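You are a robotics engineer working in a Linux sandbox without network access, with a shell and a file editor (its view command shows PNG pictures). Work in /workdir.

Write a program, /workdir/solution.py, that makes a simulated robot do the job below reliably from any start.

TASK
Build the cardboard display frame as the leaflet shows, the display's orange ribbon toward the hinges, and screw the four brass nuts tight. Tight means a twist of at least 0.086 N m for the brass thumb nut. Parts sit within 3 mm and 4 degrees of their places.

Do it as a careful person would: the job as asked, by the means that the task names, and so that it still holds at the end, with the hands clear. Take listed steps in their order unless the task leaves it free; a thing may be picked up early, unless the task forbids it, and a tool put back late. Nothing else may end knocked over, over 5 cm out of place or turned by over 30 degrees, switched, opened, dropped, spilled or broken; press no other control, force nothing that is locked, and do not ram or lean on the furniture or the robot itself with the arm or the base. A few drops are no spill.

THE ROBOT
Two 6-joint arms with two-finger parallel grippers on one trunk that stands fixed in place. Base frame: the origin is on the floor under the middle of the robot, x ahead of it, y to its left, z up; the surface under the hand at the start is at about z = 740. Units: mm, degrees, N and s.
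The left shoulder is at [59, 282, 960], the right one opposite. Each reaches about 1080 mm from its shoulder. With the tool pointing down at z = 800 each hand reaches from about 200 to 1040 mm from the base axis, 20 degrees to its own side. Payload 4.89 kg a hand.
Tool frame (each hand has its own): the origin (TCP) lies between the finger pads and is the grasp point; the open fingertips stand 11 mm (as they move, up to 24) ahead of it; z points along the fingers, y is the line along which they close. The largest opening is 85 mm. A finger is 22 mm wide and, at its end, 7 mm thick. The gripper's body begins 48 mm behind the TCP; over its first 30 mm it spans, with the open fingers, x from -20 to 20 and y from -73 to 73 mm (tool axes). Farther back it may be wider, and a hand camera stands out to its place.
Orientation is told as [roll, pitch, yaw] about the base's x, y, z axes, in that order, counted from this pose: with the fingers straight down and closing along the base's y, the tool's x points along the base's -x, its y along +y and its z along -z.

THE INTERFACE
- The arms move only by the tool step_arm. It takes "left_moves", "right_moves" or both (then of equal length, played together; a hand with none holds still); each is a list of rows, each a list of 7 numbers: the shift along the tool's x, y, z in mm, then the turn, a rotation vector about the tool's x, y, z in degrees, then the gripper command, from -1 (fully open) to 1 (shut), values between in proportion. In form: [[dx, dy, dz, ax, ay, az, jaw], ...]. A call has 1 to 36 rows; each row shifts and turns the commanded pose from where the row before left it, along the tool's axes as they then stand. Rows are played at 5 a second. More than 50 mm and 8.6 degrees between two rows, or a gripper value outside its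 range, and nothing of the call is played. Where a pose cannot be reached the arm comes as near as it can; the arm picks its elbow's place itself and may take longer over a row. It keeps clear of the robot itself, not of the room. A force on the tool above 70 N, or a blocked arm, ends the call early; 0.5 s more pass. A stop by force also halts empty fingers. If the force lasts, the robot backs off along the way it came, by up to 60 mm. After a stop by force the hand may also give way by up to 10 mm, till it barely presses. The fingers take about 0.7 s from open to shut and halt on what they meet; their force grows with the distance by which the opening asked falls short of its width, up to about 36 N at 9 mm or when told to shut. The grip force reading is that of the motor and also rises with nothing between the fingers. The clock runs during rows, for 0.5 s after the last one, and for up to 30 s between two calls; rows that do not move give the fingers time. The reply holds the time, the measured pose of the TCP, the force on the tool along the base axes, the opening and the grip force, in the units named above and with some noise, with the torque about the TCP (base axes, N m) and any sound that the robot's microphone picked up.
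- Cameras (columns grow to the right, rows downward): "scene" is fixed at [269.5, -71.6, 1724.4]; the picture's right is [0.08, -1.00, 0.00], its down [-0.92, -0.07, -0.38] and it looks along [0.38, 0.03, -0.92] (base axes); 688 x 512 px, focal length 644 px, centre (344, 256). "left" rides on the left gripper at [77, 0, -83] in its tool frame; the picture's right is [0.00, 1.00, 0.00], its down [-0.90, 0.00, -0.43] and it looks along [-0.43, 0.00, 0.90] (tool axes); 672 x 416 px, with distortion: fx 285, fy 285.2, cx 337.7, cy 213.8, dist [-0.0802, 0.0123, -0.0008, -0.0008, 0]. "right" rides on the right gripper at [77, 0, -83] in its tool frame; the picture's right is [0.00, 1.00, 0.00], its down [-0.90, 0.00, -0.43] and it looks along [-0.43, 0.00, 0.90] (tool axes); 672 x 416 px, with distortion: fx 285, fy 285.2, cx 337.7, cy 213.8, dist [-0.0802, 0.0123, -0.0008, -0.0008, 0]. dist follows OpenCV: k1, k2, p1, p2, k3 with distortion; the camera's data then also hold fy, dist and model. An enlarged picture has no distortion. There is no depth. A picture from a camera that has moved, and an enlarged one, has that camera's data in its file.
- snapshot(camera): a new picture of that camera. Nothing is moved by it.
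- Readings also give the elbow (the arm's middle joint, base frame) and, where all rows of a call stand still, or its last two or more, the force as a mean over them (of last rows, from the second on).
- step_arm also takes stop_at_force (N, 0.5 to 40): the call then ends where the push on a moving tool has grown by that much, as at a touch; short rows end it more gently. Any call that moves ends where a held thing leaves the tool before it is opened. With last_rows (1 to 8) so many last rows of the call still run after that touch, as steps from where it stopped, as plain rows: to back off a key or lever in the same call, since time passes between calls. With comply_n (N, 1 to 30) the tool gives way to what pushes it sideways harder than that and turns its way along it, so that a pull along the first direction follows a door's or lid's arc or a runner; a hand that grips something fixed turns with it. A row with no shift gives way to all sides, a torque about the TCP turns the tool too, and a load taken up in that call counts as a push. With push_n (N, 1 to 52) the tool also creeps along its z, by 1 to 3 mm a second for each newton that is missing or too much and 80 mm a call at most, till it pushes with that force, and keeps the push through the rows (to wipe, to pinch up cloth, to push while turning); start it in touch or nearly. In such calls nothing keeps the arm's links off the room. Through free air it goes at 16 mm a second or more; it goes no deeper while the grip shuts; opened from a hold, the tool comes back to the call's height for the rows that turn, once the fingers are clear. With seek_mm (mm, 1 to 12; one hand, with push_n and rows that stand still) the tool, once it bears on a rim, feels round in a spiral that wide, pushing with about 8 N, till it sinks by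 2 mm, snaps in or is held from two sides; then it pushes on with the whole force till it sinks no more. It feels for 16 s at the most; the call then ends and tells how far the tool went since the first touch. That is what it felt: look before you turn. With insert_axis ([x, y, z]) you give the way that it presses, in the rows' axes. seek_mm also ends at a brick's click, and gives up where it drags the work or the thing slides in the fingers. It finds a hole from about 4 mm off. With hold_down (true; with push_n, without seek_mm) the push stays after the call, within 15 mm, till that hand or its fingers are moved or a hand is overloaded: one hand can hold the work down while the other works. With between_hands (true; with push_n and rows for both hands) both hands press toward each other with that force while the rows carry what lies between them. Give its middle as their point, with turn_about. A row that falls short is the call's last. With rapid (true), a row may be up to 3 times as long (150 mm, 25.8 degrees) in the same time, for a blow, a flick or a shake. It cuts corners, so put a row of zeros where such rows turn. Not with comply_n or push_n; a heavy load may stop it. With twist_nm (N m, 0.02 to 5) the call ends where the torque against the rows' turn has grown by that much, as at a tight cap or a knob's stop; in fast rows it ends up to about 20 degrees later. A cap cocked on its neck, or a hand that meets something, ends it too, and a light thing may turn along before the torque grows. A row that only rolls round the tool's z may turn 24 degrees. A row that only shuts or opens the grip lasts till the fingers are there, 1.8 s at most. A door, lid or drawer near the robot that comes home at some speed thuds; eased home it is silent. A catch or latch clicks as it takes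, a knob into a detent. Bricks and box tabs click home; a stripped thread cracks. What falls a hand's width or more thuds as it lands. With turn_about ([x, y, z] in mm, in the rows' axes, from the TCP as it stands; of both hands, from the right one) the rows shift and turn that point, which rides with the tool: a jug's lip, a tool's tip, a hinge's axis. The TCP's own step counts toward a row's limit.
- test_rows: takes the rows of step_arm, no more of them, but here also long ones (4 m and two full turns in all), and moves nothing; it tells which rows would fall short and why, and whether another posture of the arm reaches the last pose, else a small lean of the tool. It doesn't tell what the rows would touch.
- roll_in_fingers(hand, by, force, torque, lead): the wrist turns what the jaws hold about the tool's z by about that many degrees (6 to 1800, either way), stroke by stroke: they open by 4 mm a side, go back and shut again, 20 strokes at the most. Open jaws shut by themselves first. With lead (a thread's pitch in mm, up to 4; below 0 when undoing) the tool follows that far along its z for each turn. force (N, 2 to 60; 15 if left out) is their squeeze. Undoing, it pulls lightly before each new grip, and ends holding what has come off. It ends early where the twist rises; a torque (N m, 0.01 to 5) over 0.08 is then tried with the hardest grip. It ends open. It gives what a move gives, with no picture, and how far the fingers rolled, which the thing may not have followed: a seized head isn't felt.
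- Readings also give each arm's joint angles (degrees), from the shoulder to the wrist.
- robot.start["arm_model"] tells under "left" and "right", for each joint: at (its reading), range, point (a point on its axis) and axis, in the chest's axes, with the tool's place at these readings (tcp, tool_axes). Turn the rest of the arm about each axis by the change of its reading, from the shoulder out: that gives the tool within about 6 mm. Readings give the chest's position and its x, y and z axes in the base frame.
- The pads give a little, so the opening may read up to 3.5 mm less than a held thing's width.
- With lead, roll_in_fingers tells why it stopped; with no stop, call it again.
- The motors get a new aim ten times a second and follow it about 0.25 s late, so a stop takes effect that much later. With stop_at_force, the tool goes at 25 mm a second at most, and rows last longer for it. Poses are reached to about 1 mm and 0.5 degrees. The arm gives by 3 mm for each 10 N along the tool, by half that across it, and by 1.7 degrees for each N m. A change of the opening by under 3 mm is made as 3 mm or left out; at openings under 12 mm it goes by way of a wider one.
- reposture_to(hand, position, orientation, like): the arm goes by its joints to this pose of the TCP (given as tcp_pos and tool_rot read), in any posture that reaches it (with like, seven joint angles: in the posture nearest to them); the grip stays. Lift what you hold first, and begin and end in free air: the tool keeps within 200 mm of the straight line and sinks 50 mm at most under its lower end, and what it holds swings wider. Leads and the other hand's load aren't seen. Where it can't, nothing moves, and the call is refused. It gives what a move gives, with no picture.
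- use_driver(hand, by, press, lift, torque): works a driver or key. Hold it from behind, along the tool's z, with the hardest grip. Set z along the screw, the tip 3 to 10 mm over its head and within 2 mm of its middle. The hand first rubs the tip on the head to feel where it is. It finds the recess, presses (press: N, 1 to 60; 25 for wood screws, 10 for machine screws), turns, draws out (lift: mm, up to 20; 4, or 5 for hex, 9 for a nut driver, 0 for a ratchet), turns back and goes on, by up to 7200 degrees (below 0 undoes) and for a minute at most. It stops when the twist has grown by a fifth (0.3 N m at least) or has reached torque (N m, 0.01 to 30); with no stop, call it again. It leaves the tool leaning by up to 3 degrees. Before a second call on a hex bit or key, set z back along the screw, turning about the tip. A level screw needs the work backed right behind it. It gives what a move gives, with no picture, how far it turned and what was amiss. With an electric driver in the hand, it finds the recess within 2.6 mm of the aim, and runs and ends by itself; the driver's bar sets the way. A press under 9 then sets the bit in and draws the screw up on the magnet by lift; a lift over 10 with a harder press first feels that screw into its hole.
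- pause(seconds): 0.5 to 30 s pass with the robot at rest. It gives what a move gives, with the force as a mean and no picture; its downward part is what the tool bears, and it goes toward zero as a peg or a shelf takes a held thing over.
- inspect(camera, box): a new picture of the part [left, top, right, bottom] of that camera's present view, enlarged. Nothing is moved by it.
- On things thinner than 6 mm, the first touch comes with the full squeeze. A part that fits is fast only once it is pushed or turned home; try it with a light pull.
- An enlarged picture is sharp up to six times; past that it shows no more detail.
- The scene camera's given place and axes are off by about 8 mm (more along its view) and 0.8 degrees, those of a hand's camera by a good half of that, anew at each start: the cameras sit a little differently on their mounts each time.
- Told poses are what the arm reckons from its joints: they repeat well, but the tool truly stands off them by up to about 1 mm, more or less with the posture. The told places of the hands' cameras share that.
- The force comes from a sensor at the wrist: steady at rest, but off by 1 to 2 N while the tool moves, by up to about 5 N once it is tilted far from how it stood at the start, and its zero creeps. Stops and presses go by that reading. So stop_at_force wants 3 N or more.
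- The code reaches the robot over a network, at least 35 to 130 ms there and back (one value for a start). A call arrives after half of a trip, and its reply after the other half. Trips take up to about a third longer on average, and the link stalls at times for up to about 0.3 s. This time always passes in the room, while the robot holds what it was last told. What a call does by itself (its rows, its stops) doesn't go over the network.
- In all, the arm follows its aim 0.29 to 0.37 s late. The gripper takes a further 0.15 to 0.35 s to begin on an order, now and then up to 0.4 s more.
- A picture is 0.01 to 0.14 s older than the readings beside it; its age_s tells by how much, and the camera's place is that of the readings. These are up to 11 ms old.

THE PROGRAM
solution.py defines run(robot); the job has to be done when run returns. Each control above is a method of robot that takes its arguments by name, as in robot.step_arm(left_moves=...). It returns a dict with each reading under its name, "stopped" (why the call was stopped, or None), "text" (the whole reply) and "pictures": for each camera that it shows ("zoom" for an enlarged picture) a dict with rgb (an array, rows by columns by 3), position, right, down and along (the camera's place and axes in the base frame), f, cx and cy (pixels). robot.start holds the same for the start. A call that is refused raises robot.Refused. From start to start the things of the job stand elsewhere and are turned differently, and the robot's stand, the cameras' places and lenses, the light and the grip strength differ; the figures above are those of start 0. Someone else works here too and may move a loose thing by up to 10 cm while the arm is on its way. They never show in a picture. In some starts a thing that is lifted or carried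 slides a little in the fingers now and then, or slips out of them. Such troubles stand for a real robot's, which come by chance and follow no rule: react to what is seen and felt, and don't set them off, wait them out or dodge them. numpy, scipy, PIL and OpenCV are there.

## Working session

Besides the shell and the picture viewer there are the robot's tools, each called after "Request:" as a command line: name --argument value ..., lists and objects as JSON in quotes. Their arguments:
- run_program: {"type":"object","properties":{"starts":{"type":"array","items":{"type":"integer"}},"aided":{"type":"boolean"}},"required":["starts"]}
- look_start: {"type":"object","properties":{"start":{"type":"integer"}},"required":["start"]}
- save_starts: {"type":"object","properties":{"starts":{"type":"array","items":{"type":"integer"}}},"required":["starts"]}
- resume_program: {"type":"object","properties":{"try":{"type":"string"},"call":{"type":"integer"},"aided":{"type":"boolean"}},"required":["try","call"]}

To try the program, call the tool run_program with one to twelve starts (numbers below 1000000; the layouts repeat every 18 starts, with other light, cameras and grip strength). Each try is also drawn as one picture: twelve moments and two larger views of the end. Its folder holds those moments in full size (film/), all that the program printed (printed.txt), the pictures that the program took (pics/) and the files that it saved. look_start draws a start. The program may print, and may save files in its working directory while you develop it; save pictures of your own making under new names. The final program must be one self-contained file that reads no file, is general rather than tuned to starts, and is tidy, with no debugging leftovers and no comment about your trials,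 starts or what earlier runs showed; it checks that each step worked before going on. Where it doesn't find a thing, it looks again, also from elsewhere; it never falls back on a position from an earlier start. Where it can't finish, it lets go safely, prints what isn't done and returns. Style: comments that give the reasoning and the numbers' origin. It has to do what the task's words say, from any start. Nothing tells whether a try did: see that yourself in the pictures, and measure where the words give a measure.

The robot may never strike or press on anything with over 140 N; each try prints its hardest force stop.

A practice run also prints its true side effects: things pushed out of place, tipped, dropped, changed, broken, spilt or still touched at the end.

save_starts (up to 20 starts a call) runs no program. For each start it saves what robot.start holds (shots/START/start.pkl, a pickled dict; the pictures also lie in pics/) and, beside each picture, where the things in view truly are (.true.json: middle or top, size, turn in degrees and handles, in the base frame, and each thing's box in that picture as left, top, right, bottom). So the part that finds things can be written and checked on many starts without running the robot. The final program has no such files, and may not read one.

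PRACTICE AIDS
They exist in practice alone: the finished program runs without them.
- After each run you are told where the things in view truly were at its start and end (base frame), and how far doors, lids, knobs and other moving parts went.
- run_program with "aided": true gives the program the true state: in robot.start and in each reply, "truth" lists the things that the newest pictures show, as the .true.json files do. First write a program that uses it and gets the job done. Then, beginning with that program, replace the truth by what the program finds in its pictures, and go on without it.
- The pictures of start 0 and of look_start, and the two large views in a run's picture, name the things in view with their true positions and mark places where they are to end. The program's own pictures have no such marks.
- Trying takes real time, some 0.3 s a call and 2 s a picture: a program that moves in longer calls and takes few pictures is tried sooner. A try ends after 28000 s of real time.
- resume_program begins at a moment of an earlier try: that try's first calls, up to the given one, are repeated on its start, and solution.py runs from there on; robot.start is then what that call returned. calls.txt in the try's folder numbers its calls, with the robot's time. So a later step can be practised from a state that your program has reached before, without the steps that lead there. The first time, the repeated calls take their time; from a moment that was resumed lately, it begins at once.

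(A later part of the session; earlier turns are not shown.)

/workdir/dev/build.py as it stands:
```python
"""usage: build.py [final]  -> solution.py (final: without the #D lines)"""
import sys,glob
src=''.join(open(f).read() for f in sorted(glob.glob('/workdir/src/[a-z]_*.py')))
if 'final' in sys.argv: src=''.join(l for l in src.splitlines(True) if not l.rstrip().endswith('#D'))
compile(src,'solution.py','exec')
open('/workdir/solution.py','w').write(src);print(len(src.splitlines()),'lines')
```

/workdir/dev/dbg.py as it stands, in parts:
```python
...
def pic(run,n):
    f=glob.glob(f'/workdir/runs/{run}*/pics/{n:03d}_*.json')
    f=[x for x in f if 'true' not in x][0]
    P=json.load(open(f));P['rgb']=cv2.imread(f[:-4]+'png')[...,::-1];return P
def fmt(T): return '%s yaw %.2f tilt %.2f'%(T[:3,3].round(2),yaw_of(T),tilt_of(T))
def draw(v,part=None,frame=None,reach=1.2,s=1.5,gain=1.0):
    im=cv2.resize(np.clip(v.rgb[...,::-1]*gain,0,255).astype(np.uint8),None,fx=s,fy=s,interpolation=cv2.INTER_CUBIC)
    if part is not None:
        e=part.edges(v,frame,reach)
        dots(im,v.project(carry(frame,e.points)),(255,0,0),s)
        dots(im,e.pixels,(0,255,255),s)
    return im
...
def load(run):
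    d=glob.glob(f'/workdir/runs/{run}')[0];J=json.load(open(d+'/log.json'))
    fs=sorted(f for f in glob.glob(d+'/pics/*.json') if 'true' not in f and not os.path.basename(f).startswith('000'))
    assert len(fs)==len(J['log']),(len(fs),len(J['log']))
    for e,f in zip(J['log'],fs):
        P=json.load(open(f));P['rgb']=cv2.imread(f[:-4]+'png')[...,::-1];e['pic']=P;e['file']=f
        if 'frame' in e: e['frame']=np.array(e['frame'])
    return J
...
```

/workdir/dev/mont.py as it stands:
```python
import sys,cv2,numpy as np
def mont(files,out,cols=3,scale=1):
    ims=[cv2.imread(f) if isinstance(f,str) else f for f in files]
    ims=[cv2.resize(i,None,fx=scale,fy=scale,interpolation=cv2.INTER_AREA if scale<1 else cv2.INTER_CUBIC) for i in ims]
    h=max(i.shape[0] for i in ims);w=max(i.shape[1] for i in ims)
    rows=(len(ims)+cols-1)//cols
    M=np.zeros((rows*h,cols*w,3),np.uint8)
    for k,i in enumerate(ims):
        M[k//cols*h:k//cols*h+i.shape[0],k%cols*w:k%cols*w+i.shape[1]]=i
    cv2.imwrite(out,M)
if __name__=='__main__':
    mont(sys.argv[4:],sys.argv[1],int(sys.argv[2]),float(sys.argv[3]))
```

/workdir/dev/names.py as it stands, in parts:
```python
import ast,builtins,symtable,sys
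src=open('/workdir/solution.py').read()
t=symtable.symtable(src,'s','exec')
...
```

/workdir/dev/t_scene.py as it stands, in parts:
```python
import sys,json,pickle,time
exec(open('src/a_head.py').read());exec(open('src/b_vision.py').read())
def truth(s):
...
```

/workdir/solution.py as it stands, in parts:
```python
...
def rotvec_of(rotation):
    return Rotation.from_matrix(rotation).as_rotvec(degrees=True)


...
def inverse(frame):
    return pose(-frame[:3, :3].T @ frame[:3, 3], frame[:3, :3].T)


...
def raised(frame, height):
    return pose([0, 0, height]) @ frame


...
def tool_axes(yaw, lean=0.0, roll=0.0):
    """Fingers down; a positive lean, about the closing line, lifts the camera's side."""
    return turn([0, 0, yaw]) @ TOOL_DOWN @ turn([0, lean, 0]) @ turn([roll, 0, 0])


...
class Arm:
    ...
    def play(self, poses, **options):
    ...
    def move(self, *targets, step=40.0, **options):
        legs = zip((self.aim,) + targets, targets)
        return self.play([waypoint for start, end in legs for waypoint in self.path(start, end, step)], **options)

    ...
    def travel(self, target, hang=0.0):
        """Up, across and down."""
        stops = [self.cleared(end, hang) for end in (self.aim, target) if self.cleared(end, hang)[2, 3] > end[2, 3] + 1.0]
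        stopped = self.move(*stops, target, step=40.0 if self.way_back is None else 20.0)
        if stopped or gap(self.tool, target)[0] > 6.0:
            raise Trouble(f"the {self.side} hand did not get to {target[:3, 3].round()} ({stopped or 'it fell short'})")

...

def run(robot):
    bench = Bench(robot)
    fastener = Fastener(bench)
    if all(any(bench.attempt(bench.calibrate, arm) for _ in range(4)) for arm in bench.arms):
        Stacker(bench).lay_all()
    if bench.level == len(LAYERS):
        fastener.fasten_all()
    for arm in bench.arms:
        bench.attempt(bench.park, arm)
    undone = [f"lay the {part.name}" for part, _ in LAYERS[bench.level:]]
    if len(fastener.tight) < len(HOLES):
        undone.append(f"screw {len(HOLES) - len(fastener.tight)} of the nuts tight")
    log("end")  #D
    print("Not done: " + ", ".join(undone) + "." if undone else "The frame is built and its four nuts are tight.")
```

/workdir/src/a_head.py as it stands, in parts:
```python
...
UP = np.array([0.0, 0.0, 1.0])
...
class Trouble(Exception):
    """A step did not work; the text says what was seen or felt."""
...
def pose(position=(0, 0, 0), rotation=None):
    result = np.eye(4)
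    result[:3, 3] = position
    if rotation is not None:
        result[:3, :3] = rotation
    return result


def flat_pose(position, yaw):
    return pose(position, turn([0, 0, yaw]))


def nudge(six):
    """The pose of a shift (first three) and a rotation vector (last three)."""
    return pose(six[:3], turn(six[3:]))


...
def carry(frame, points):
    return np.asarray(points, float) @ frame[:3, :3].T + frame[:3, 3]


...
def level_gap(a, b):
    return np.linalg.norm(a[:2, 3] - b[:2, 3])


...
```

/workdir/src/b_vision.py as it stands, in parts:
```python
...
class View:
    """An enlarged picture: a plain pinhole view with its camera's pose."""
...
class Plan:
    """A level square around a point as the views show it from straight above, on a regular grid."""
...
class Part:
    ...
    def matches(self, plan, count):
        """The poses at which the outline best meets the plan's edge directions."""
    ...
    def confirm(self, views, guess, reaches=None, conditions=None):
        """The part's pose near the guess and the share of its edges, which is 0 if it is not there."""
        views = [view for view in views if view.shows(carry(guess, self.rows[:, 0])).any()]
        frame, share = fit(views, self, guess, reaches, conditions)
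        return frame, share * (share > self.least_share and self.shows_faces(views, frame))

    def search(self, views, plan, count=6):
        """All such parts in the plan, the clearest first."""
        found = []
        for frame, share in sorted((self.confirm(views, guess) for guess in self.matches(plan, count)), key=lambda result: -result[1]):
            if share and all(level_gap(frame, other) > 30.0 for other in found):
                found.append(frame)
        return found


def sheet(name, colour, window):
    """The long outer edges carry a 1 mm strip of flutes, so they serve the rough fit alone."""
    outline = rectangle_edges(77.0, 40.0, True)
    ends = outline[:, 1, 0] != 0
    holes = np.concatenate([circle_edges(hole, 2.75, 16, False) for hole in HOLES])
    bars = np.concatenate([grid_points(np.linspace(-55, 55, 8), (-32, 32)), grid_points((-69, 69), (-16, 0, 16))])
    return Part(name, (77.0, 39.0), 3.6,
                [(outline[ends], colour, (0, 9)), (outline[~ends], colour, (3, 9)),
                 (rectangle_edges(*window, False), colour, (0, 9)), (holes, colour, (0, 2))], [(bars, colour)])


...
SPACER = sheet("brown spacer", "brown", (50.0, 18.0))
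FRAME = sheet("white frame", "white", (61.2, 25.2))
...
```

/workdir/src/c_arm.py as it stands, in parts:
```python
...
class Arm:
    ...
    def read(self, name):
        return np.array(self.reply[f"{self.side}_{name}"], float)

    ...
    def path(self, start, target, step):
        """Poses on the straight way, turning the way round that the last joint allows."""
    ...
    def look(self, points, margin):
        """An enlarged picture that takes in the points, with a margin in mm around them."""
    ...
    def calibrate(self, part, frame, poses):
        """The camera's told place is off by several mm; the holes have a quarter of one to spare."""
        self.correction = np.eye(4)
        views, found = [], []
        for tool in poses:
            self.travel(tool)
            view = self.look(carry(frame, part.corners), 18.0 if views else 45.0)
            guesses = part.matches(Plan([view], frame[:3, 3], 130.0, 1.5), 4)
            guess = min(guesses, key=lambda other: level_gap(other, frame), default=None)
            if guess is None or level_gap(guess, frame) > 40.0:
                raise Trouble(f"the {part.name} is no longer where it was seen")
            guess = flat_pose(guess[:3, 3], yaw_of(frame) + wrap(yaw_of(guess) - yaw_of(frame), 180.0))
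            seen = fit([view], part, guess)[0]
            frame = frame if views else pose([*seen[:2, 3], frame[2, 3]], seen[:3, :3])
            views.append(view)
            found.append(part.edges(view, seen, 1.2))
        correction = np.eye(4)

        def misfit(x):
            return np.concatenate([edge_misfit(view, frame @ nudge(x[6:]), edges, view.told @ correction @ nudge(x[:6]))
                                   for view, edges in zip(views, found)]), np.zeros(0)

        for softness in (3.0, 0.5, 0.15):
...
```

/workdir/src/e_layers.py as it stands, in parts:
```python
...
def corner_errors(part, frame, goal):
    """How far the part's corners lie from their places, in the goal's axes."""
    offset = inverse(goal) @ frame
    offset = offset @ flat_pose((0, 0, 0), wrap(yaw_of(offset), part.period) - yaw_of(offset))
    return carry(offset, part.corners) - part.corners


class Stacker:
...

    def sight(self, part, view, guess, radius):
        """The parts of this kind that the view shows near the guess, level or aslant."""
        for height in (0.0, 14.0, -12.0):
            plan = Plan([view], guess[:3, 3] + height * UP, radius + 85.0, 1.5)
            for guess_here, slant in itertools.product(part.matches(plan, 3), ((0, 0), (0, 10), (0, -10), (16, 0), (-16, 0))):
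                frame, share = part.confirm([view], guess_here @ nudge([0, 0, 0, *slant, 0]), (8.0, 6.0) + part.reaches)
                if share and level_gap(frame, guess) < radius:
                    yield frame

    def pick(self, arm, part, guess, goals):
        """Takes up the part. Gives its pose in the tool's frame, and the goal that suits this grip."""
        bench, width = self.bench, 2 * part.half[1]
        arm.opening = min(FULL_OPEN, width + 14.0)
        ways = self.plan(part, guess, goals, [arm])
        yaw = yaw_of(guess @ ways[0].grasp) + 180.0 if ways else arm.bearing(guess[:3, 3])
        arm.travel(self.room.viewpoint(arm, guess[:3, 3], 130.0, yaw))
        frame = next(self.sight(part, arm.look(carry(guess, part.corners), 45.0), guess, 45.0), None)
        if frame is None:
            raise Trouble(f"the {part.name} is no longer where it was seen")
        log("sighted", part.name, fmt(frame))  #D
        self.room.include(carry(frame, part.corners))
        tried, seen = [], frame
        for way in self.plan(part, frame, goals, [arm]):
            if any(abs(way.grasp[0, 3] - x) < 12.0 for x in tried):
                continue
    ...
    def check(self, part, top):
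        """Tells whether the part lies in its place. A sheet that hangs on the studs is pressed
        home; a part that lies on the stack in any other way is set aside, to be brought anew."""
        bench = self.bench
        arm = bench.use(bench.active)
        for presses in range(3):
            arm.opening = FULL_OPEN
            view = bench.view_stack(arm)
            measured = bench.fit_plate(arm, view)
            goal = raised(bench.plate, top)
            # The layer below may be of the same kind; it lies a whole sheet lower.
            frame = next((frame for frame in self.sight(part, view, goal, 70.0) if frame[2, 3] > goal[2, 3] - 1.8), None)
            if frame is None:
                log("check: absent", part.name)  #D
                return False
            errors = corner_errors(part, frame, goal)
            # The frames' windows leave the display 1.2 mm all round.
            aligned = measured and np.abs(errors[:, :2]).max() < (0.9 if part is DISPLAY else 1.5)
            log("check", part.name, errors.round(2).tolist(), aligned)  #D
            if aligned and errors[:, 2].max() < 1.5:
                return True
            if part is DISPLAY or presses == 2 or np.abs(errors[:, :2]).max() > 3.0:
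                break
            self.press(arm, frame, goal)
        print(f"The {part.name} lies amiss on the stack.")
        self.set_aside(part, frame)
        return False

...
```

```bash
cd /workdir; python - <<'EOF'
import re
p='src/b_vision.py'; s=open(p).read()
s=s.replace('''        return found


def sheet(''','''        return found

    def sight(self, view, guess, radius):
        """Yields the parts of this kind that one view shows near the guess, level or aslant."""
        for height in (0.0, 14.0, -12.0):
            plan = Plan([view], guess[:3, 3] + height * UP, radius + 85.0, 1.5)
            for match, slant in itertools.product(self.matches(plan, 3), ((0, 0), (0, 10), (0, -10), (16, 0), (-16, 0))):
                frame, share = self.confirm([view], match @ nudge([0, 0, 0, *slant, 0]), (8.0, 6.0) + self.reaches)
                if share and level_gap(frame, guess) < radius:
                    yield frame


def sheet(''')
open(p,'w').write(s)
p='src/e_layers.py'; s=open(p).read()
a=s.index('    def sight(self, part'); b=s.index('    def pick(self')
s=s[:a]+s[b:]
s=s.replace('next(self.sight(part, arm.look(carry(guess, part.corners), 45.0), guess, 45.0), None)','next(part.sight(arm.look(carry(guess, part.corners), 45.0), guess, 45.0), None)')
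s=s.replace('self.sight(part, view, goal, 70.0)','part.sight(view, goal, 70.0)')
open(p,'w').write(s)
p='src/c_arm.py'; s=open(p).read()
a=s.index('            guesses = part.matches(Plan([view]'); b=s.index('            views.append(view)')
s=s[:a]+'''            seen = next(part.sight(view, frame, 45.0), None)
            if seen is None:
                raise Trouble(f"the {part.name} is no longer where it was seen")
            seen = seen @ flat_pose((0, 0, 0), 180.0 * (seen[:3, 0] @ frame[:3, 0] < 0))
            frame = frame if views else pose([*seen[:2, 3], frame[2, 3]], seen[:3, :3])
'''+s[b:]
open(p,'w').write(s)
EOF
python dev/build.py; cat > /tmp/t.py <<'EOF'
exec(open('/workdir/dev/dbg.py').read())
for n in range(18,26):
    v=View(pic('015',n)); t=time.time()
    f=next(SPACER.sight(v,flat_pose([446,-2,755],133),45.),None)
    print(n,None if f is None else fmt(f),round(time.time()-t,2))
EOF
python /tmp/t.py; ls runs/015_start4 runs/015_start4/pics | head -30
```

```text
1651 lines
runs/015_start4:
calls.txt
film
film.png
pics
printed.txt
solution.py

runs/015_start4/pics:
000_left.json
000_left.png
000_right.json
000_right.png
000_scene.json
000_scene.png
003_zoom.json
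003_zoom.png
004_zoom.json
004_zoom.png
005_zoom.json
005_zoom.png
006_zoom.json
006_zoom.png
007_zoom.json
007_zoom.png
008_zoom.json
008_zoom.png
009_zoom.json
009_zoom.png
011_zoom.jsonTraceback (most recent call last):
  File "/tmp/t.py", line 3, in <module>
    v=View(pic('015',n)); t=time.time()
           ~~~^^^^^^^^^
  File "<string>", line 8, in pic
IndexError: list index out of range
```

```bash
cd /workdir; cat >> dev/dbg.py <<'EOF'
def shot(run,k):
    """k-th enlarged picture of a run (the number in the log), from 1"""
    d=glob.glob(f'/workdir/runs/{run}*')[0]
    fs=sorted((f for f in glob.glob(d+'/pics/*_zoom.json')),key=lambda f:int(os.path.basename(f).split('_')[0]))
    f=fs[k-1];P=json.load(open(f));P['rgb']=cv2.imread(f[:-4]+'png')[...,::-1];P['file']=f;return P
EOF
sed -i 's/pic(/shot(/' /tmp/t.py; python /tmp/t.py; head -30 runs/015_start4/calls.txt; ls runs/015_start4/pics | wc -l
```

```text
18 [429.96  -2.59 752.33] yaw 133.18 tilt 0.40 0.09
19 [432.23 -15.55 751.79] yaw 133.14 tilt 0.62 0.08
20 [431.43 -15.86 752.36] yaw 133.18 tilt 0.54 0.08
21 [430.38  -2.7  752.32] yaw 133.16 tilt 0.36 0.08
22 [419.63 -10.11 752.14] yaw 133.17 tilt 0.35 0.08
23 [419.93 -10.88 752.72] yaw 133.12 tilt 0.26 0.08
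24 [426.    -3.37 750.03] yaw 133.01 tilt 0.33 0.08
25 [430.73  -3.63 750.97] yaw 133.06 tilt 0.33 0.08
1 2.5 s step_arm
2 4.6 s step_arm
3 4.6 s inspect
4 4.7 s inspect
5 4.8 s inspect
6 4.8 s inspect
7 4.9 s inspect
8 5.0 s inspect
9 5.0 s inspect
10 5.1 s inspect
11 5.2 s inspect
12 11.4 s step_arm
13 11.4 s inspect
14 15.4 s step_arm
15 15.4 s inspect
16 17.1 s step_arm
17 17.1 s inspect
18 21.1 s step_arm
19 21.1 s inspect
20 25.1 s step_arm
21 25.2 s inspect
22 26.8 s step_arm
23 26.8 s inspect
24 30.0 s step_arm
25 30.0 s inspect
26 32.0 s step_arm
27 32.0 s inspect
28 35.3 s step_arm
29 38.5 s step_arm
30 38.6 s inspect
158
```

Request:
run_program --starts '[4]'

```text
start 4: the program ran to its end; ended at 765 s after 561 calls; force stops 0; side effects: none; picture: runs/016_start4/film.png
truly, at the start (base frame, mm): oak back plate middle [628.0, -64.0, 756.0], turned -44.0 degrees; brown spacer sheet middle [426.0, -8.0, 754.0], turned -47.0 degrees; brown spacer sheet middle [837.0, -128.0, 754.0], turned -41.0 degrees; white frame sheet middle [766.0, -211.0, 754.0], turned -42.0 degrees; white frame sheet middle [509.0, 65.0, 754.0], turned -47.0 degrees; green bezel sheet middle [591.0, 138.0, 754.0], turned -48.0 degrees; display panel middle [725.0, 6.0, 747.0], turned -54.0 degrees; brass thumb nut middle [479.0, -165.0, 746.0], turned -100.0 degrees; brass thumb nut middle [394.0, -105.0, 746.0], turned -57.0 degrees; brass thumb nut middle [712.0, -272.0, 746.0], turned -60.0 degrees; brass thumb nut middle [624.0, -311.0, 746.0], turned -87.0 degrees; sheet rest middle [509.0, 65.0, 746.0], turned -48.0 degrees; frame leaflet middle [826.0, 136.0, 873.0], turned -46.0 degrees; mailer left front ear middle [833.0, -496.0, 741.0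], turned to -0.0 degrees (shut 90.0, open 0.0); mailer left inner wall middle [839.0, -379.0, 741.0], turned to 0.0 degrees (shut 90.0, open 0.0); mailer left wall top middle [863.0, -403.0, 741.0], turned to 0.0 degrees (shut 90.0, open 0.0)
truly, at the end (base frame, mm): oak back plate middle [630.0, -66.0, 756.0], turned -44.0 degrees; brown spacer sheet middle [624.0, -72.0, 749.0], turned -44.0 degrees; brown spacer sheet middle [426.0, -10.0, 754.0], turned -46.0 degrees; white frame sheet middle [426.0, -10.0, 757.0], turned -46.0 degrees; white frame sheet middle [624.0, -72.0, 752.0], turned -44.0 degrees; green bezel sheet middle [591.0, 138.0, 754.0], turned -48.0 degrees; display panel middle [426.0, -10.0, 755.0], turned -46.0 degrees; brass thumb nut middle [479.0, -165.0, 746.0], turned -100.0 degrees; brass thumb nut middle [394.0, -105.0, 746.0], turned -57.0 degrees; brass thumb nut middle [712.0, -272.0, 746.0], turned -60.0 degrees; brass thumb nut middle [624.0, -311.0, 746.0], turned -87.0 degrees; door middle [440.0, 793.0, 999.0], turned to 0.0 degrees (shut 0.0, open 100.0); peg strip middle [552.0, -148.0, 747.0], turned -45.0 degrees
truly, parts that move: mailer left front ear turns from 90 (shut) to 0 (open) degrees: -0 at the start, -0 to -0 on the way, -0 at the end; mailer left inner wall turns from 90 (shut) to 0 (open) degrees: 0 at the start, 0 to 0 on the way, 0 at the end; mailer left wall top turns from 90 (shut) to 0 (open) degrees: 0 at the start, 0 to 0 on the way, 0 at the end; door turns from 0 (shut) to 100 (open) degrees: 0 at the start, 0 to 0 on the way, 0 at the end; mailer left outer wall turns from 90 (shut) to 0 (open) degrees: -0 at the start, -0 to -0 on the way, -0 at the end
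1.56 746.48] yaw -43.81 tilt 0.00 share 0.93
677/183 sighted white frame [425.66  -8.97 759.81] yaw 134.11 tilt 0.55
678/184    over left [425.76  -8.95 759.33] yaw 134.03 tilt 0.27 share 0.93 grasp [-0.    0.    5.73] yaw -0.00 tilt 180.00
686/185    held [-0.37  0.55  5.61] yaw -0.05 tilt 179.92 share 0.91 w 78.0 18.7
689/186    near studs [-0.08 -0.18  0.02] yaw -0.02 share 0.96
690/187    held [-0.34  0.55  5.61] yaw -0.09 tilt 179.84 share 0.87 w 78.0 18.2
697/187    hover [[-0.27, -1.18], [-0.68, -1.18], [-0.27, -0.38], [-0.68, -0.38]]
699/187    lowered: touched False short 0.4 entered 13.2 [[-0.41, -1.18], [-0.82, -1.18], [-0.42, -0.38], [-0.82, -0.38]]
703/190 plate left [623.16 -71.88 745.94] yaw -43.62 tilt 0.00 share 0.87
703/190 check white frame [[0.16, 0.4, 6.23], [0.03, 0.4, 6.14], [0.15, 0.66, 4.34], [0.02, 0.66, 4.25]] True
707/190    stop left 710.5 stopped in row 14 (left hand): the force on the tool changed by as much as was asked; the commanded pose now l [ 0.1 -0.9  1.4]
714/190    stop left 717.0 stopped in row 14 (left hand): the force on the tool changed by as much as was asked; the commanded pose now l [-0.3 -0.8  1.1]
721/193 plate left [623.3  -72.03 745.75] yaw -43.54 tilt 0.00 share 0.84
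721/193 check white frame [[0.23, 0.55, 6.29], [0.16, 0.55, 6.27], [0.22, 0.7, 4.41], [0.14, 0.7, 4.4]] True
725/193    stop left 728.4 stopped in row 14 (left hand): the force on the tool changed by as much as was asked; the commanded pose now l [-0.5 -0.3  1.7]
731/193    stop left 735.0 stopped in row 14 (left hand): the force on the tool changed by as much as was asked; the commanded pose now l [-0.9 -0.7  1.7]
739/196 plate left [623.21 -72.27 746.35] yaw -43.60 tilt 0.01 share 0.88
739/196 check white frame [[0.26, 0.43, 5.8], [0.16, 0.43, 5.65], [0.25, 0.62, 4.02], [0.15, 0.62, 3.86]] True
The white frame lies amiss on the stack.
742/197 sighted white frame [623.97 -71.77 762.36] yaw 136.47 tilt 0.93
744/198    over left [624.02 -71.82 761.2 ] yaw 136.47 tilt 0.29 share 0.75 grasp [-0.    0.    5.73] yaw -0.00 tilt 180.00
752/199    held [0.54 0.49 5.59] yaw 0.34 tilt 179.51 share 0.83 w 78.4 17.6
755/200    held [0.53 0.47 5.65] yaw 0.38 tilt 179.54 share 0.83 w 78.4 17.4
755/200    stop left 758.1 stopped in row 9 (left hand): the force on the tool changed by as much as was asked; the commanded pose now li [-0.5 -0.5  0.8]
765/200 end
Not done: lay the white frame, lay the white frame, lay the green bezel, screw 4 of the nuts tight.
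```

```bash
cd /workdir; cut -c1-210 runs/016_start4/printed.txt | head -120
```

```text
5/9 overview plate [642.16 -65.09 740.33] yaw -43.78 tilt 0.05
5/9 survey {'brown spacer': [array([446.,  -2.]), array([ 856., -124.])], 'display': [array([745.,  10.])], 'white frame': [array([ 785., -207.]), array([529.,  70.])], 'green bezel': [array([611., 143.])]}
31/17 calibrated left brown spacer 8 [-1.93 -2.73  1.27] [-0.28 -0.05 -0.12] [425.75  -7.68 755.11] yaw 133.11 tilt 0.10 [(202, 0.21), (202, 0.05), (170, 0.05), (189, 0.15), (188, 0.09), (202, 0.1), (195, 0.1),
58/25 calibrated right brown spacer 8 [-2.86 -5.18 -5.28] [-0.21 -0.36 -0.  ] [427.27  -9.44 755.1 ] yaw 133.02 tilt 0.09 [(202, 0.04), (202, 0.06), (199, 0.07), (200, 0.06), (200, 0.05), (202, 0.08), (200, 0.2
66/28 plate left [622.46 -69.31 746.23] yaw -43.53 tilt 0.01 share 0.98
68/29 sighted brown spacer [425.7   -7.64 755.02] yaw 133.17 tilt 0.53
69/30    over left [426.04  -7.58 755.43] yaw 133.09 tilt 0.09 share 0.89 grasp [-0.    0.    5.73] yaw -0.00 tilt 180.00
77/31    held [0.3  0.55 5.77] yaw -0.13 tilt 179.95 share 0.83 w 78.0 17.9
80/32    near studs [0.15 0.17 0.01] yaw 0.07 share 0.74
81/33    held [0.34 0.43 5.75] yaw -0.05 tilt 179.93 share 0.82 w 78.0 17.6
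85/33    hover [[0.12, -0.08], [-0.13, -0.08], [0.12, 0.41], [-0.13, 0.41]]
88/33    lowered: touched False short 0.5 entered 20.4 [[0.32, -0.58], [0.07, -0.58], [0.32, -0.09], [0.07, -0.09]]
92/36 plate left [622.52 -69.28 746.17] yaw -43.42 tilt 0.01 share 1.00
92/36 check brown spacer [[-0.4, -0.17, -0.68], [-0.26, -0.17, -0.68], [-0.4, -0.45, 0.64], [-0.26, -0.45, 0.63]] True
100/39 plate right [623.82 -71.12 746.19] yaw -43.58 tilt 0.01 share 1.00
104/40 sighted brown spacer [ 837.93 -129.35  755.12] yaw 138.57 tilt 0.41
105/41    over right [ 838.1  -129.49  754.93] yaw 138.54 tilt 0.17 share 0.94 grasp [-0.    0.    5.73] yaw -0.00 tilt 180.00
112/42    held [ 0.82 -0.99  5.39] yaw 0.03 tilt 179.63 share 0.83 w 78.0 19.1
116/43    near studs [0.29 0.03 0.02] yaw 0.06 share 0.90
117/44    held [ 0.73 -0.91  5.57] yaw 0.00 tilt 179.72 share 0.74 w 78.0 18.6
124/44    hover [[-0.07, 0.74], [0.24, 0.74], [-0.07, 0.13], [0.24, 0.13]]
126/44    lowered: touched False short 0.2 entered 16.8 [[-0.14, 0.52], [0.17, 0.52], [-0.15, -0.09], [0.16, -0.09]]
130/47 plate right [624.36 -71.4  746.46] yaw -43.76 tilt 0.01 share 1.00
130/47 check brown spacer [[0.07, 0.53, 0.19], [0.22, 0.53, 0.15], [0.07, 0.25, 0.55], [0.22, 0.25, 0.51]] True
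138/50 plate left [622.61 -69.46 746.4 ] yaw -43.63 tilt 0.01 share 1.00
140/51 sighted display [724.58   6.33 753.9 ] yaw -53.86 tilt 0.84
141/52    over left [724.46   5.81 754.21] yaw -53.81 tilt 0.62 share 0.82 grasp [ 0.   0.  14.5] yaw 180.00 tilt 180.00
149/53    held [-0.88  0.11 14.46] yaw 179.92 tilt 179.63 share 0.81 w 47.9 18.3
151/54    near studs [0.3  0.08 0.03] yaw -0.05 share 1.00
152/55    held [-0.78  0.15 14.29] yaw 179.93 tilt 179.76 share 0.78 w 47.9 18.3
158/55    hover [[0.13, 0.31], [0.21, 0.31], [0.13, 0.09], [0.21, 0.09]]
159/55    lowered: touched False short 1.7 entered 24.8 [[0.38, 0.17], [0.38, 0.17], [0.38, 0.17], [0.38, 0.17]]
164/58 plate left [622.72 -69.45 746.18] yaw -43.66 tilt 0.01 share 0.96
164/58 check display [[0.24, -0.36, 1.28], [0.14, -0.36, 1.21], [0.23, -0.13, -0.55], [0.13, -0.13, -0.62]] True
171/61 plate right [624.46 -71.45 746.18] yaw -43.79 tilt 0.01 share 1.00
173/62 sighted white frame [ 766.76 -213.22  754.32] yaw 137.56 tilt 0.51
175/63    over right [ 766.54 -213.05  755.12] yaw 137.57 tilt 0.23 share 0.92 grasp [-0.    0.    5.73] yaw -0.00 tilt 180.00
182/64    held [ 1.01 -1.    6.2 ] yaw -0.20 tilt 179.68 share 0.93 w 78.0 17.3
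185/65    near studs [-0.19  0.09  0.01] yaw 0.09 share 0.80
186/66    held [ 0.98 -1.01  6.16] yaw -0.18 tilt 179.67 share 0.94 w 78.0 17.0
193/66    hover [[-0.3, 0.69], [0.01, 0.69], [-0.3, 0.07], [0.01, 0.07]]
193/66    stop right 194.3 stopped in row 4 (right hand): the force on the tool changed by as much as was asked; the commanded pose now l [ 0.1 -0.8  1.5]
194/66    lowered: touched True short 12.8 entered 1.0 [[0.11, 0.2], [0.29, 0.2], [0.11, -0.15], [0.29, -0.16]]
195/67    held [ 1.02 -1.    6.1 ] yaw -0.16 tilt 179.58 share 0.93 w 78.0 17.2
196/67    hover [[0.14, 0.56], [0.48, 0.55], [0.14, -0.11], [0.48, -0.11]]
196/67    stop right 197.6 stopped in row 4 (right hand): the force on the tool changed by as much as was asked; the commanded pose now l [-0.6 -0.5  0.9]
198/67    lowered: touched True short 12.1 entered 1.6 [[0.13, 0.06], [0.33, 0.06], [0.13, -0.34], [0.33, -0.34]]
198/68    held [ 0.97 -1.    6.19] yaw -0.18 tilt 179.69 share 0.94 w 78.0 17.8
203/68    hover [[0.13, 0.36], [0.3, 0.36], [0.12, 0.01], [0.3, 0.01]]
205/68    lowered: touched False short 0.3 entered 13.6 [[0.19, 0.14], [0.37, 0.14], [0.19, -0.2], [0.36, -0.2]]
210/71 plate right [624.61 -71.24 746.21] yaw -43.82 tilt 0.00 share 0.90
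210/71 check white frame [[0.16, 0.18, 2.02], [0.15, 0.18, 1.82], [0.16, 0.21, 0.9], [0.14, 0.21, 0.7]] True
227/74 plate right [624.96 -71.19 746.16] yaw -43.80 tilt 0.00 share 0.87
227/74 check white frame [[0.04, 0.21, 2.19], [0.01, 0.21, 2.26], [0.03, 0.27, 0.55], [0.0, 0.27, 0.62]] True
231/74    stop right 234.1 stopped in row 14 (right hand): the force on the tool changed by as much as was asked; the commanded pose now  [-0.2 -0.5  1.3]
237/74    stop right 240.9 stopped in row 14 (right hand): the force on the tool changed by as much as was asked; the commanded pose now  [0.5 0.  2.2]
246/77 plate right [624.66 -71.28 746.04] yaw -43.80 tilt 0.00 share 0.90
246/77 check white frame [[-0.05, 0.29, 2.34], [-0.04, 0.29, 2.0], [-0.05, 0.28, 1.27], [-0.05, 0.27, 0.93]] True
The white frame lies amiss on the stack.
254/78 sighted white frame [623.75 -69.31 758.67] yaw 136.35 tilt 0.73
256/79    over left [623.6  -69.41 757.91] yaw 136.34 tilt 0.32 share 0.81 grasp [-0.    0.    5.73] yaw -0.00 tilt 180.00
263/80    held [-0.08  0.45  6.11] yaw -0.07 tilt 179.77 share 0.89 w 78.0 18.5
267/81    held [-0.05  0.44  6.13] yaw -0.08 tilt 179.83 share 0.90 w 78.0 18.3
267/81    stop left 269.4 stopped in row 9 (left hand): the force on the tool changed by as much as was asked; the commanded pose now li [ 0.2 -0.9  1.4]
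275/84 plate left [623.36 -69.23 746.34] yaw -43.75 tilt 0.01 share 1.00
277/85 sighted white frame [508.21  65.14 754.21] yaw 132.67 tilt 0.91
278/86    over left [508.17  65.24 755.07] yaw 132.61 tilt 0.16 share 0.90 grasp [-0.    0.    5.73] yaw -0.00 tilt 180.00
286/87    held [0.05 0.47 4.32] yaw -0.05 tilt 179.39 share 0.91 w 78.0 18.2
289/88    near studs [0.32 0.07 0.02] yaw 0.04 share 0.78
290/89    held [0.06 0.47 4.32] yaw -0.06 tilt 179.38 share 0.89 w 78.0 18.4
297/89    hover [[0.35, -0.27], [-0.19, -0.27], [0.35, 0.82], [-0.2, 0.82]]
299/89    lowered: touched False short 0.2 entered 11.9 [[0.07, -0.4], [-0.48, -0.4], [0.06, 0.68], [-0.48, 0.68]]
303/92 plate left [623.1  -69.66 746.1 ] yaw -43.50 tilt 0.00 share 0.96
303/92 check white frame [[-0.08, -0.04, -8.86], [-0.52, -2.53, 10.69], [-0.13, -0.15, -4.94], [-0.57, -2.64, 14.61]] False
322/95 plate left [623.06 -69.35 746.09] yaw -43.54 tilt 0.00 share 0.93
322/95 check: absent white frame
325/98 plate left [623.04 -69.37 746.16] yaw -43.52 tilt 0.01 share 0.94
327/99 sighted white frame [425.1   -8.59 759.76] yaw 133.22 tilt 0.54
329/100    over left [425.35  -8.74 759.41] yaw 133.26 tilt 0.20 share 0.92 grasp [-0.    0.    5.73] yaw -0.00 tilt 180.00
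338/101    held [0.79 0.44 6.03] yaw 0.08 tilt 179.65 share 0.91 w 78.0 18.7
341/102    near studs [ 0.43 -0.08  0.02] yaw -0.03 share 0.98
342/103    held [0.79 0.48 6.04] yaw 0.05 tilt 179.70 share 0.91 w 78.0 18.4
346/103    hover [[-0.1, 0.3], [0.09, 0.3], [-0.1, -0.07], [0.09, -0.07]]
348/103    lowered: touched False short -0.0 entered 13.8 [[-0.43, 0.8], [-0.24, 0.8], [-0.43, 0.43], [-0.24, 0.43]]
353/106 plate left [622.86 -69.92 746.27] yaw -43.73 tilt 0.00 share 0.88
353/106 check white frame [[-0.11, -0.62, 5.67], [-0.24, -0.62, 5.95], [-0.12, -0.35, 4.05], [-0.25, -0.35, 4.34]] True
356/106    stop left 359.7 stopped in row 13 (left hand): the force on the tool changed by as much as was asked; the commanded pose now l [ 0.1 -0.4  1.1]
363/106    stop left 366.0 stopped in row 13 (left hand): the force on the tool changed by as much as was asked; the commanded pose now l [ 0.  -0.4  0.9]
370/109 plate left [622.78 -69.87 746.4 ] yaw -43.68 tilt 0.00 share 0.90
370/109 check white frame [[-0.22, -0.61, 5.47], [-0.22, -0.61, 5.44], [-0.22, -0.59, 4.06], [-0.23, -0.59, 4.03]] True
374/109    stop left 377.1 stopped in row 13 (left hand): the force on the tool changed by as much as was asked; the commanded pose now l [ 0.2 -0.5  1.9]
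380/109    stop left 383.5 stopped in row 13 (left hand): the force on the tool changed by as much as was asked; the commanded pose now l [-0.3  0.2  1.6]
388/112 plate left [622.8  -70.3  746.32] yaw -43.75 tilt 0.00 share 0.90
388/112 check white frame [[-0.19, -0.62, 5.67], [-0.29, -0.62, 5.61], [-0.2, -0.42, 4.24], [-0.3, -0.42, 4.18]] True
The white frame lies amiss on the stack.
390/113 sighted white frame [622.4 -70.3 762.4] yaw 136.30 tilt 0.94
391/114    over left [622.3  -70.31 761.19] yaw 136.34 tilt 0.37 share 0.82 grasp [-0.    0.    5.73] yaw -0.00 tilt 180.00
399/115    held [-0.43  0.42  5.55] yaw -0.01 tilt 179.65 share 0.90 w 78.0 18.6
402/116    held [-0.45  0.45  5.55] yaw 0.00 tilt 179.56 share 0.89 w 78.0 18.4
402/116    stop left 405.2 stopped in row 10 (left hand): the force on the tool changed by as much as was asked; the commanded pose now l [-0.1 -0.9  0.9]
411/119 plate left [623.02 -70.16 746.33] yaw -43.77 tilt 0.01 share 0.94
413/120 sighted white frame [424.94  -8.21 759.61] yaw 133.56 tilt 0.56
415/121    over left [425.15  -8.23 759.22] yaw 133.53 tilt 0.21 share 0.93 grasp [-0.    0.    5.73] yaw -0.00 tilt 180.00
422/122    held [-0.29  0.45  5.96] yaw -0.13 tilt 179.71 share 0.90 w 78.0 18.7
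426/123    near studs [-0.13  0.11  0.02] yaw 0.00 share 0.94
427/124    held [-0.29  0.47  5.92] yaw -0.16 tilt 179.82 share 0.89 w 78.0 18.2
433/124    hover [[-0.57, 0.04], [-0.74, 0.04], [-0.57, 0.38], [-0.74, 0.38]]
435/124    lowered: touched False short 0.2 entered 13.6 [[-1.0, -0.57], [-1.31, -0.58], [-1.01, 0.03], [-1.31, 0.03]]
440/127 plate left [623.11 -70.82 746.4 ] yaw -43.62 tilt 0.00 share 0.91
440/127 check white frame [[0.41, 0.08, 5.86], [0.36, 0.08, 5.87], [0.4, 0.18, 3.95], [0.34, 0.18, 3.96]] True
443/127    stop left 446.6 stopped in row 13 (left hand): the force on the tool changed by as much as was asked; the commanded pose now l [ 0.1 -0.3  0.8]
450/127    stop left 452.8 stopped in row 13 (left hand): the force on the tool changed by as much as was asked; the commanded pose now l [-0.3 -0.6  1.2]
457/130 plate left [623.25 -70.88 746.09] yaw -43.61 tilt 0.01 share 0.89
457/130 check white frame [[0.32, -0.05, 5.71], [0.2, -0.05, 5.9], [0.31, 0.19, 4.09], [0.19, 0.19, 4.27]] True
461/130    stop left 464.2 stopped in row 14 (left hand): the force on the tool changed by as much as was asked; the commanded pose now l [ 0.1 -0.8  1.4]
467/130    stop left 470.8 stopped in row 14 (left hand): the force on the tool changed by as much as was asked; the commanded pose now l [ 0.1 -0.4  1.4]
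475/133 plate left [623.33 -70.95 746.19] yaw -43.58 tilt 0.00 share 0.88
475/133 check white frame [[0.28, 0.15, 5.89], [0.23, 0.15, 6.08], [0.26, 0.26, 3.95], [0.21, 0.26, 4.14]] True
The white frame lies amiss on the stack.
477/134 sighted white frame [623.55 -70.97 762.2 ] yaw 136.47 tilt 0.75
```

View /workdir/runs/016_start4/film.png

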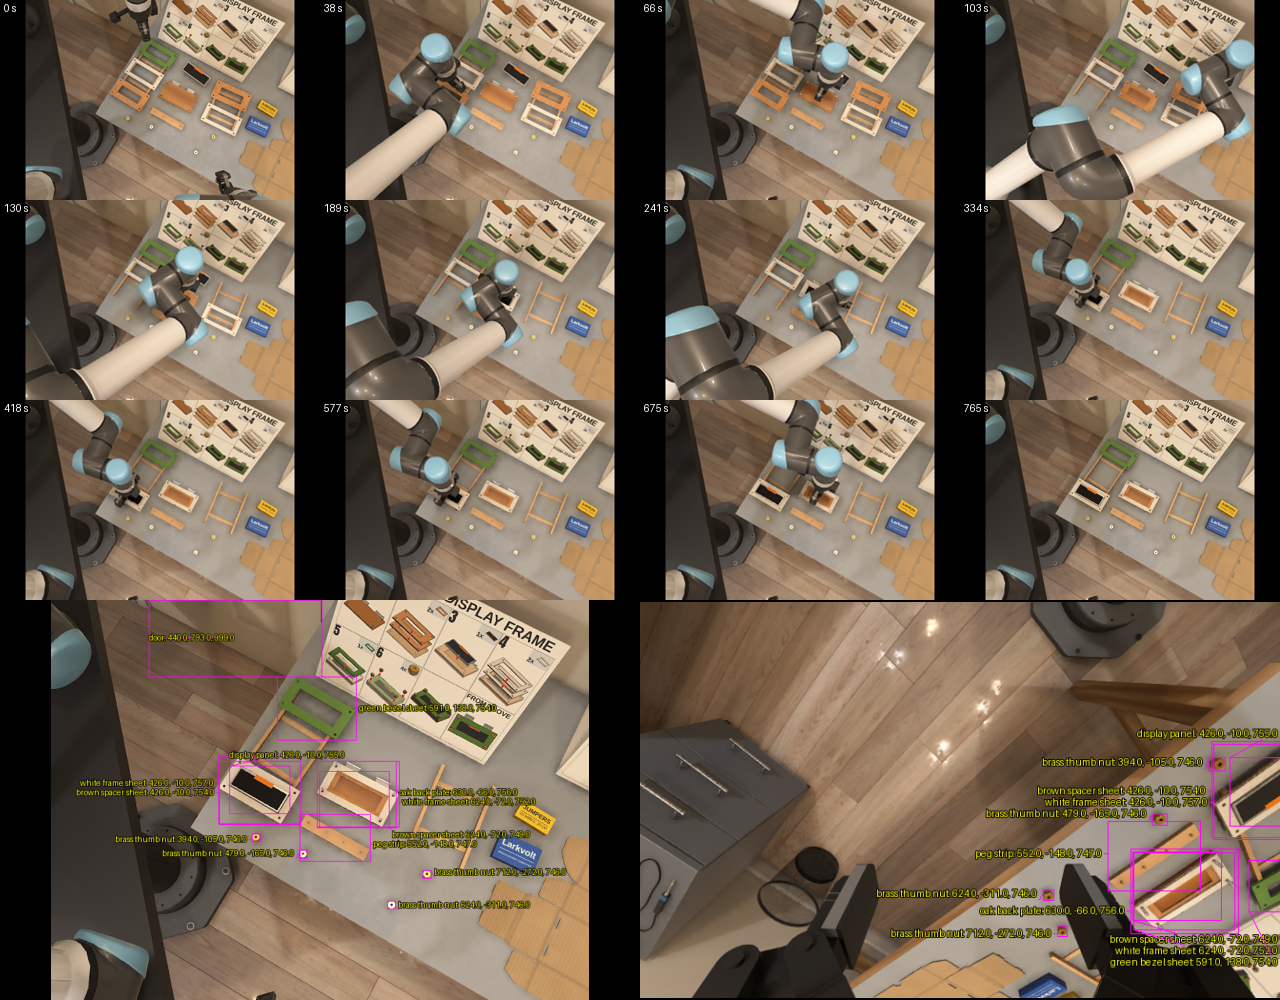

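```bash
cd /workdir; cat > /tmp/t.py <<'EOF'
exec(open('/workdir/dev/dbg.py').read())
C=nudge(np.array([-2.86,-5.18,-5.28,-0.21,-0.36,0.]))
v=View(shot('016',69),C)
goal=flat_pose([624.61,-71.24,746.21+10.8],-43.82)
f=next(FRAME.sight(v,goal,70.))
print(fmt(f),corner_errors(FRAME,f,goal).round(2).tolist())
f2,s=FRAME.confirm([v],goal,(1.2,0.8),conditions=lies_level);print(fmt(f2),s)
v2=View(shot('016',70),C);v3=View(shot('016',71),C)
f3,s=FRAME.confirm([v2,v3],goal,(1.2,0.8));print(fmt(f3),s,corner_errors(FRAME,f3,goal).round(2).tolist())
ims=[draw(x,FRAME,f,0.8,s=1.2) for x in (v,v2,v3)]+[draw(View(shot('016',66),C),s=1.2)]
cv2.imwrite('view/a.png',np.vstack([np.hstack(ims[:2]),np.hstack(ims[2:])]))
EOF
python /tmp/t.py
```

```text
[624.85 -71.2  758.37] yaw 136.19 tilt 0.45 [[0.15, 0.19, 2.04], [0.14, 0.19, 1.81], [0.15, 0.21, 0.9], [0.14, 0.2, 0.68]]
[624.88 -71.23 757.79] yaw -43.82 tilt 0.01 0.8201754385964912
[624.93 -71.28 757.29] yaw -43.90 tilt 0.08 0.0 [[0.21, 0.3, 0.38], [0.31, 0.3, 0.29], [0.21, 0.09, 0.28], [0.31, 0.09, 0.18]]
```

View /workdir/view/a.png

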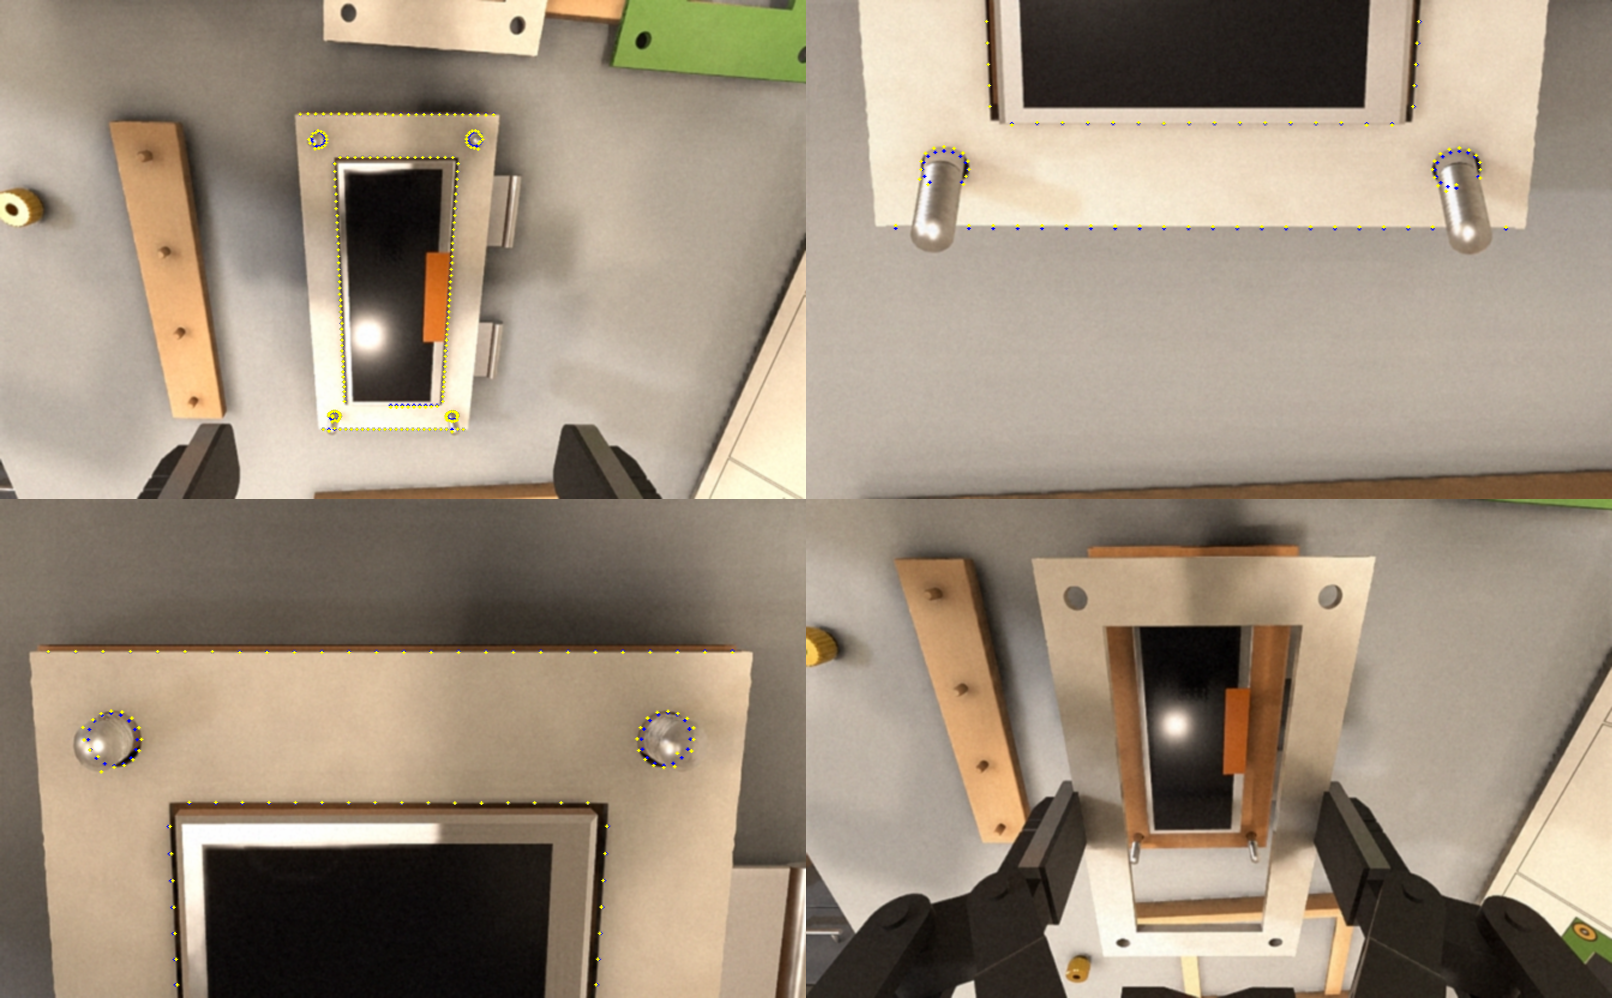

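```bash
cd /workdir; cat > dev/exp.py <<'EOF'
"""usage: exp.py file.py -> solution.py = library (without run) + experiment"""
import sys,glob
src=''.join(open(f).read() for f in sorted(glob.glob('/workdir/src/[a-z]_*.py')))
src=src.replace('def run(robot):','def full_run(robot):')+'\n\n'+open(sys.argv[1]).read()
compile(src,'solution.py','exec');open('/workdir/solution.py','w').write(src)
EOF
cat > dev/x1.py <<'EOF'
def run(robot):
    arm=Arm(robot,'right')
    def err(T):
        d=inverse(T)@arm.tool; return np.r_[d[:3,3],rotvec_of(d[:3,:3])].round(2)
    for P,yaw in (([624,-70,800],-44),([700,-200,800],80)):
        T=pose(P,tool_axes(yaw))
        arm.travel(T); print('arrive',err(T))
        for i in range(4): arm.play([arm.aim]); print('zero row',err(T))
        for i in range(2): arm.play([arm.aim]*5); print('zero rows',err(T))
        for i in range(8):
            arm.move(arm.aim@inverse(arm.tool)@T,step=10.); print('corr',err(T),'aim',err(arm.aim))
        for i in range(8):
            T=raised(T,-3 if i<4 else 3); arm.move(raised(arm.aim,-3 if i<4 else 3),step=3.); print('step3',err(T))
        for i in range(6):
            T=raised(T,-12 if i%2==0 else 12); arm.move(raised(arm.aim,-12 if i%2==0 else 12),step=3.,stop_at_force=6.); print('step12',err(T))
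        for i in range(6):
            arm.move(arm.aim@nudge([0.2,0,0,0,0,0]),step=3.); print('x+.2',err(T))
        for i in range(6):
            arm.move(arm.aim@nudge([0,0,0,0,0,0.1]),step=3.); print('yaw+.1',err(T))
        for i in range(6):
            arm.move(arm.aim@nudge([0,0,0,0,0,-0.1]),step=3.); print('yaw-.1',err(T))
EOF
python dev/exp.py dev/x1.py
```

```text
(no output)
```

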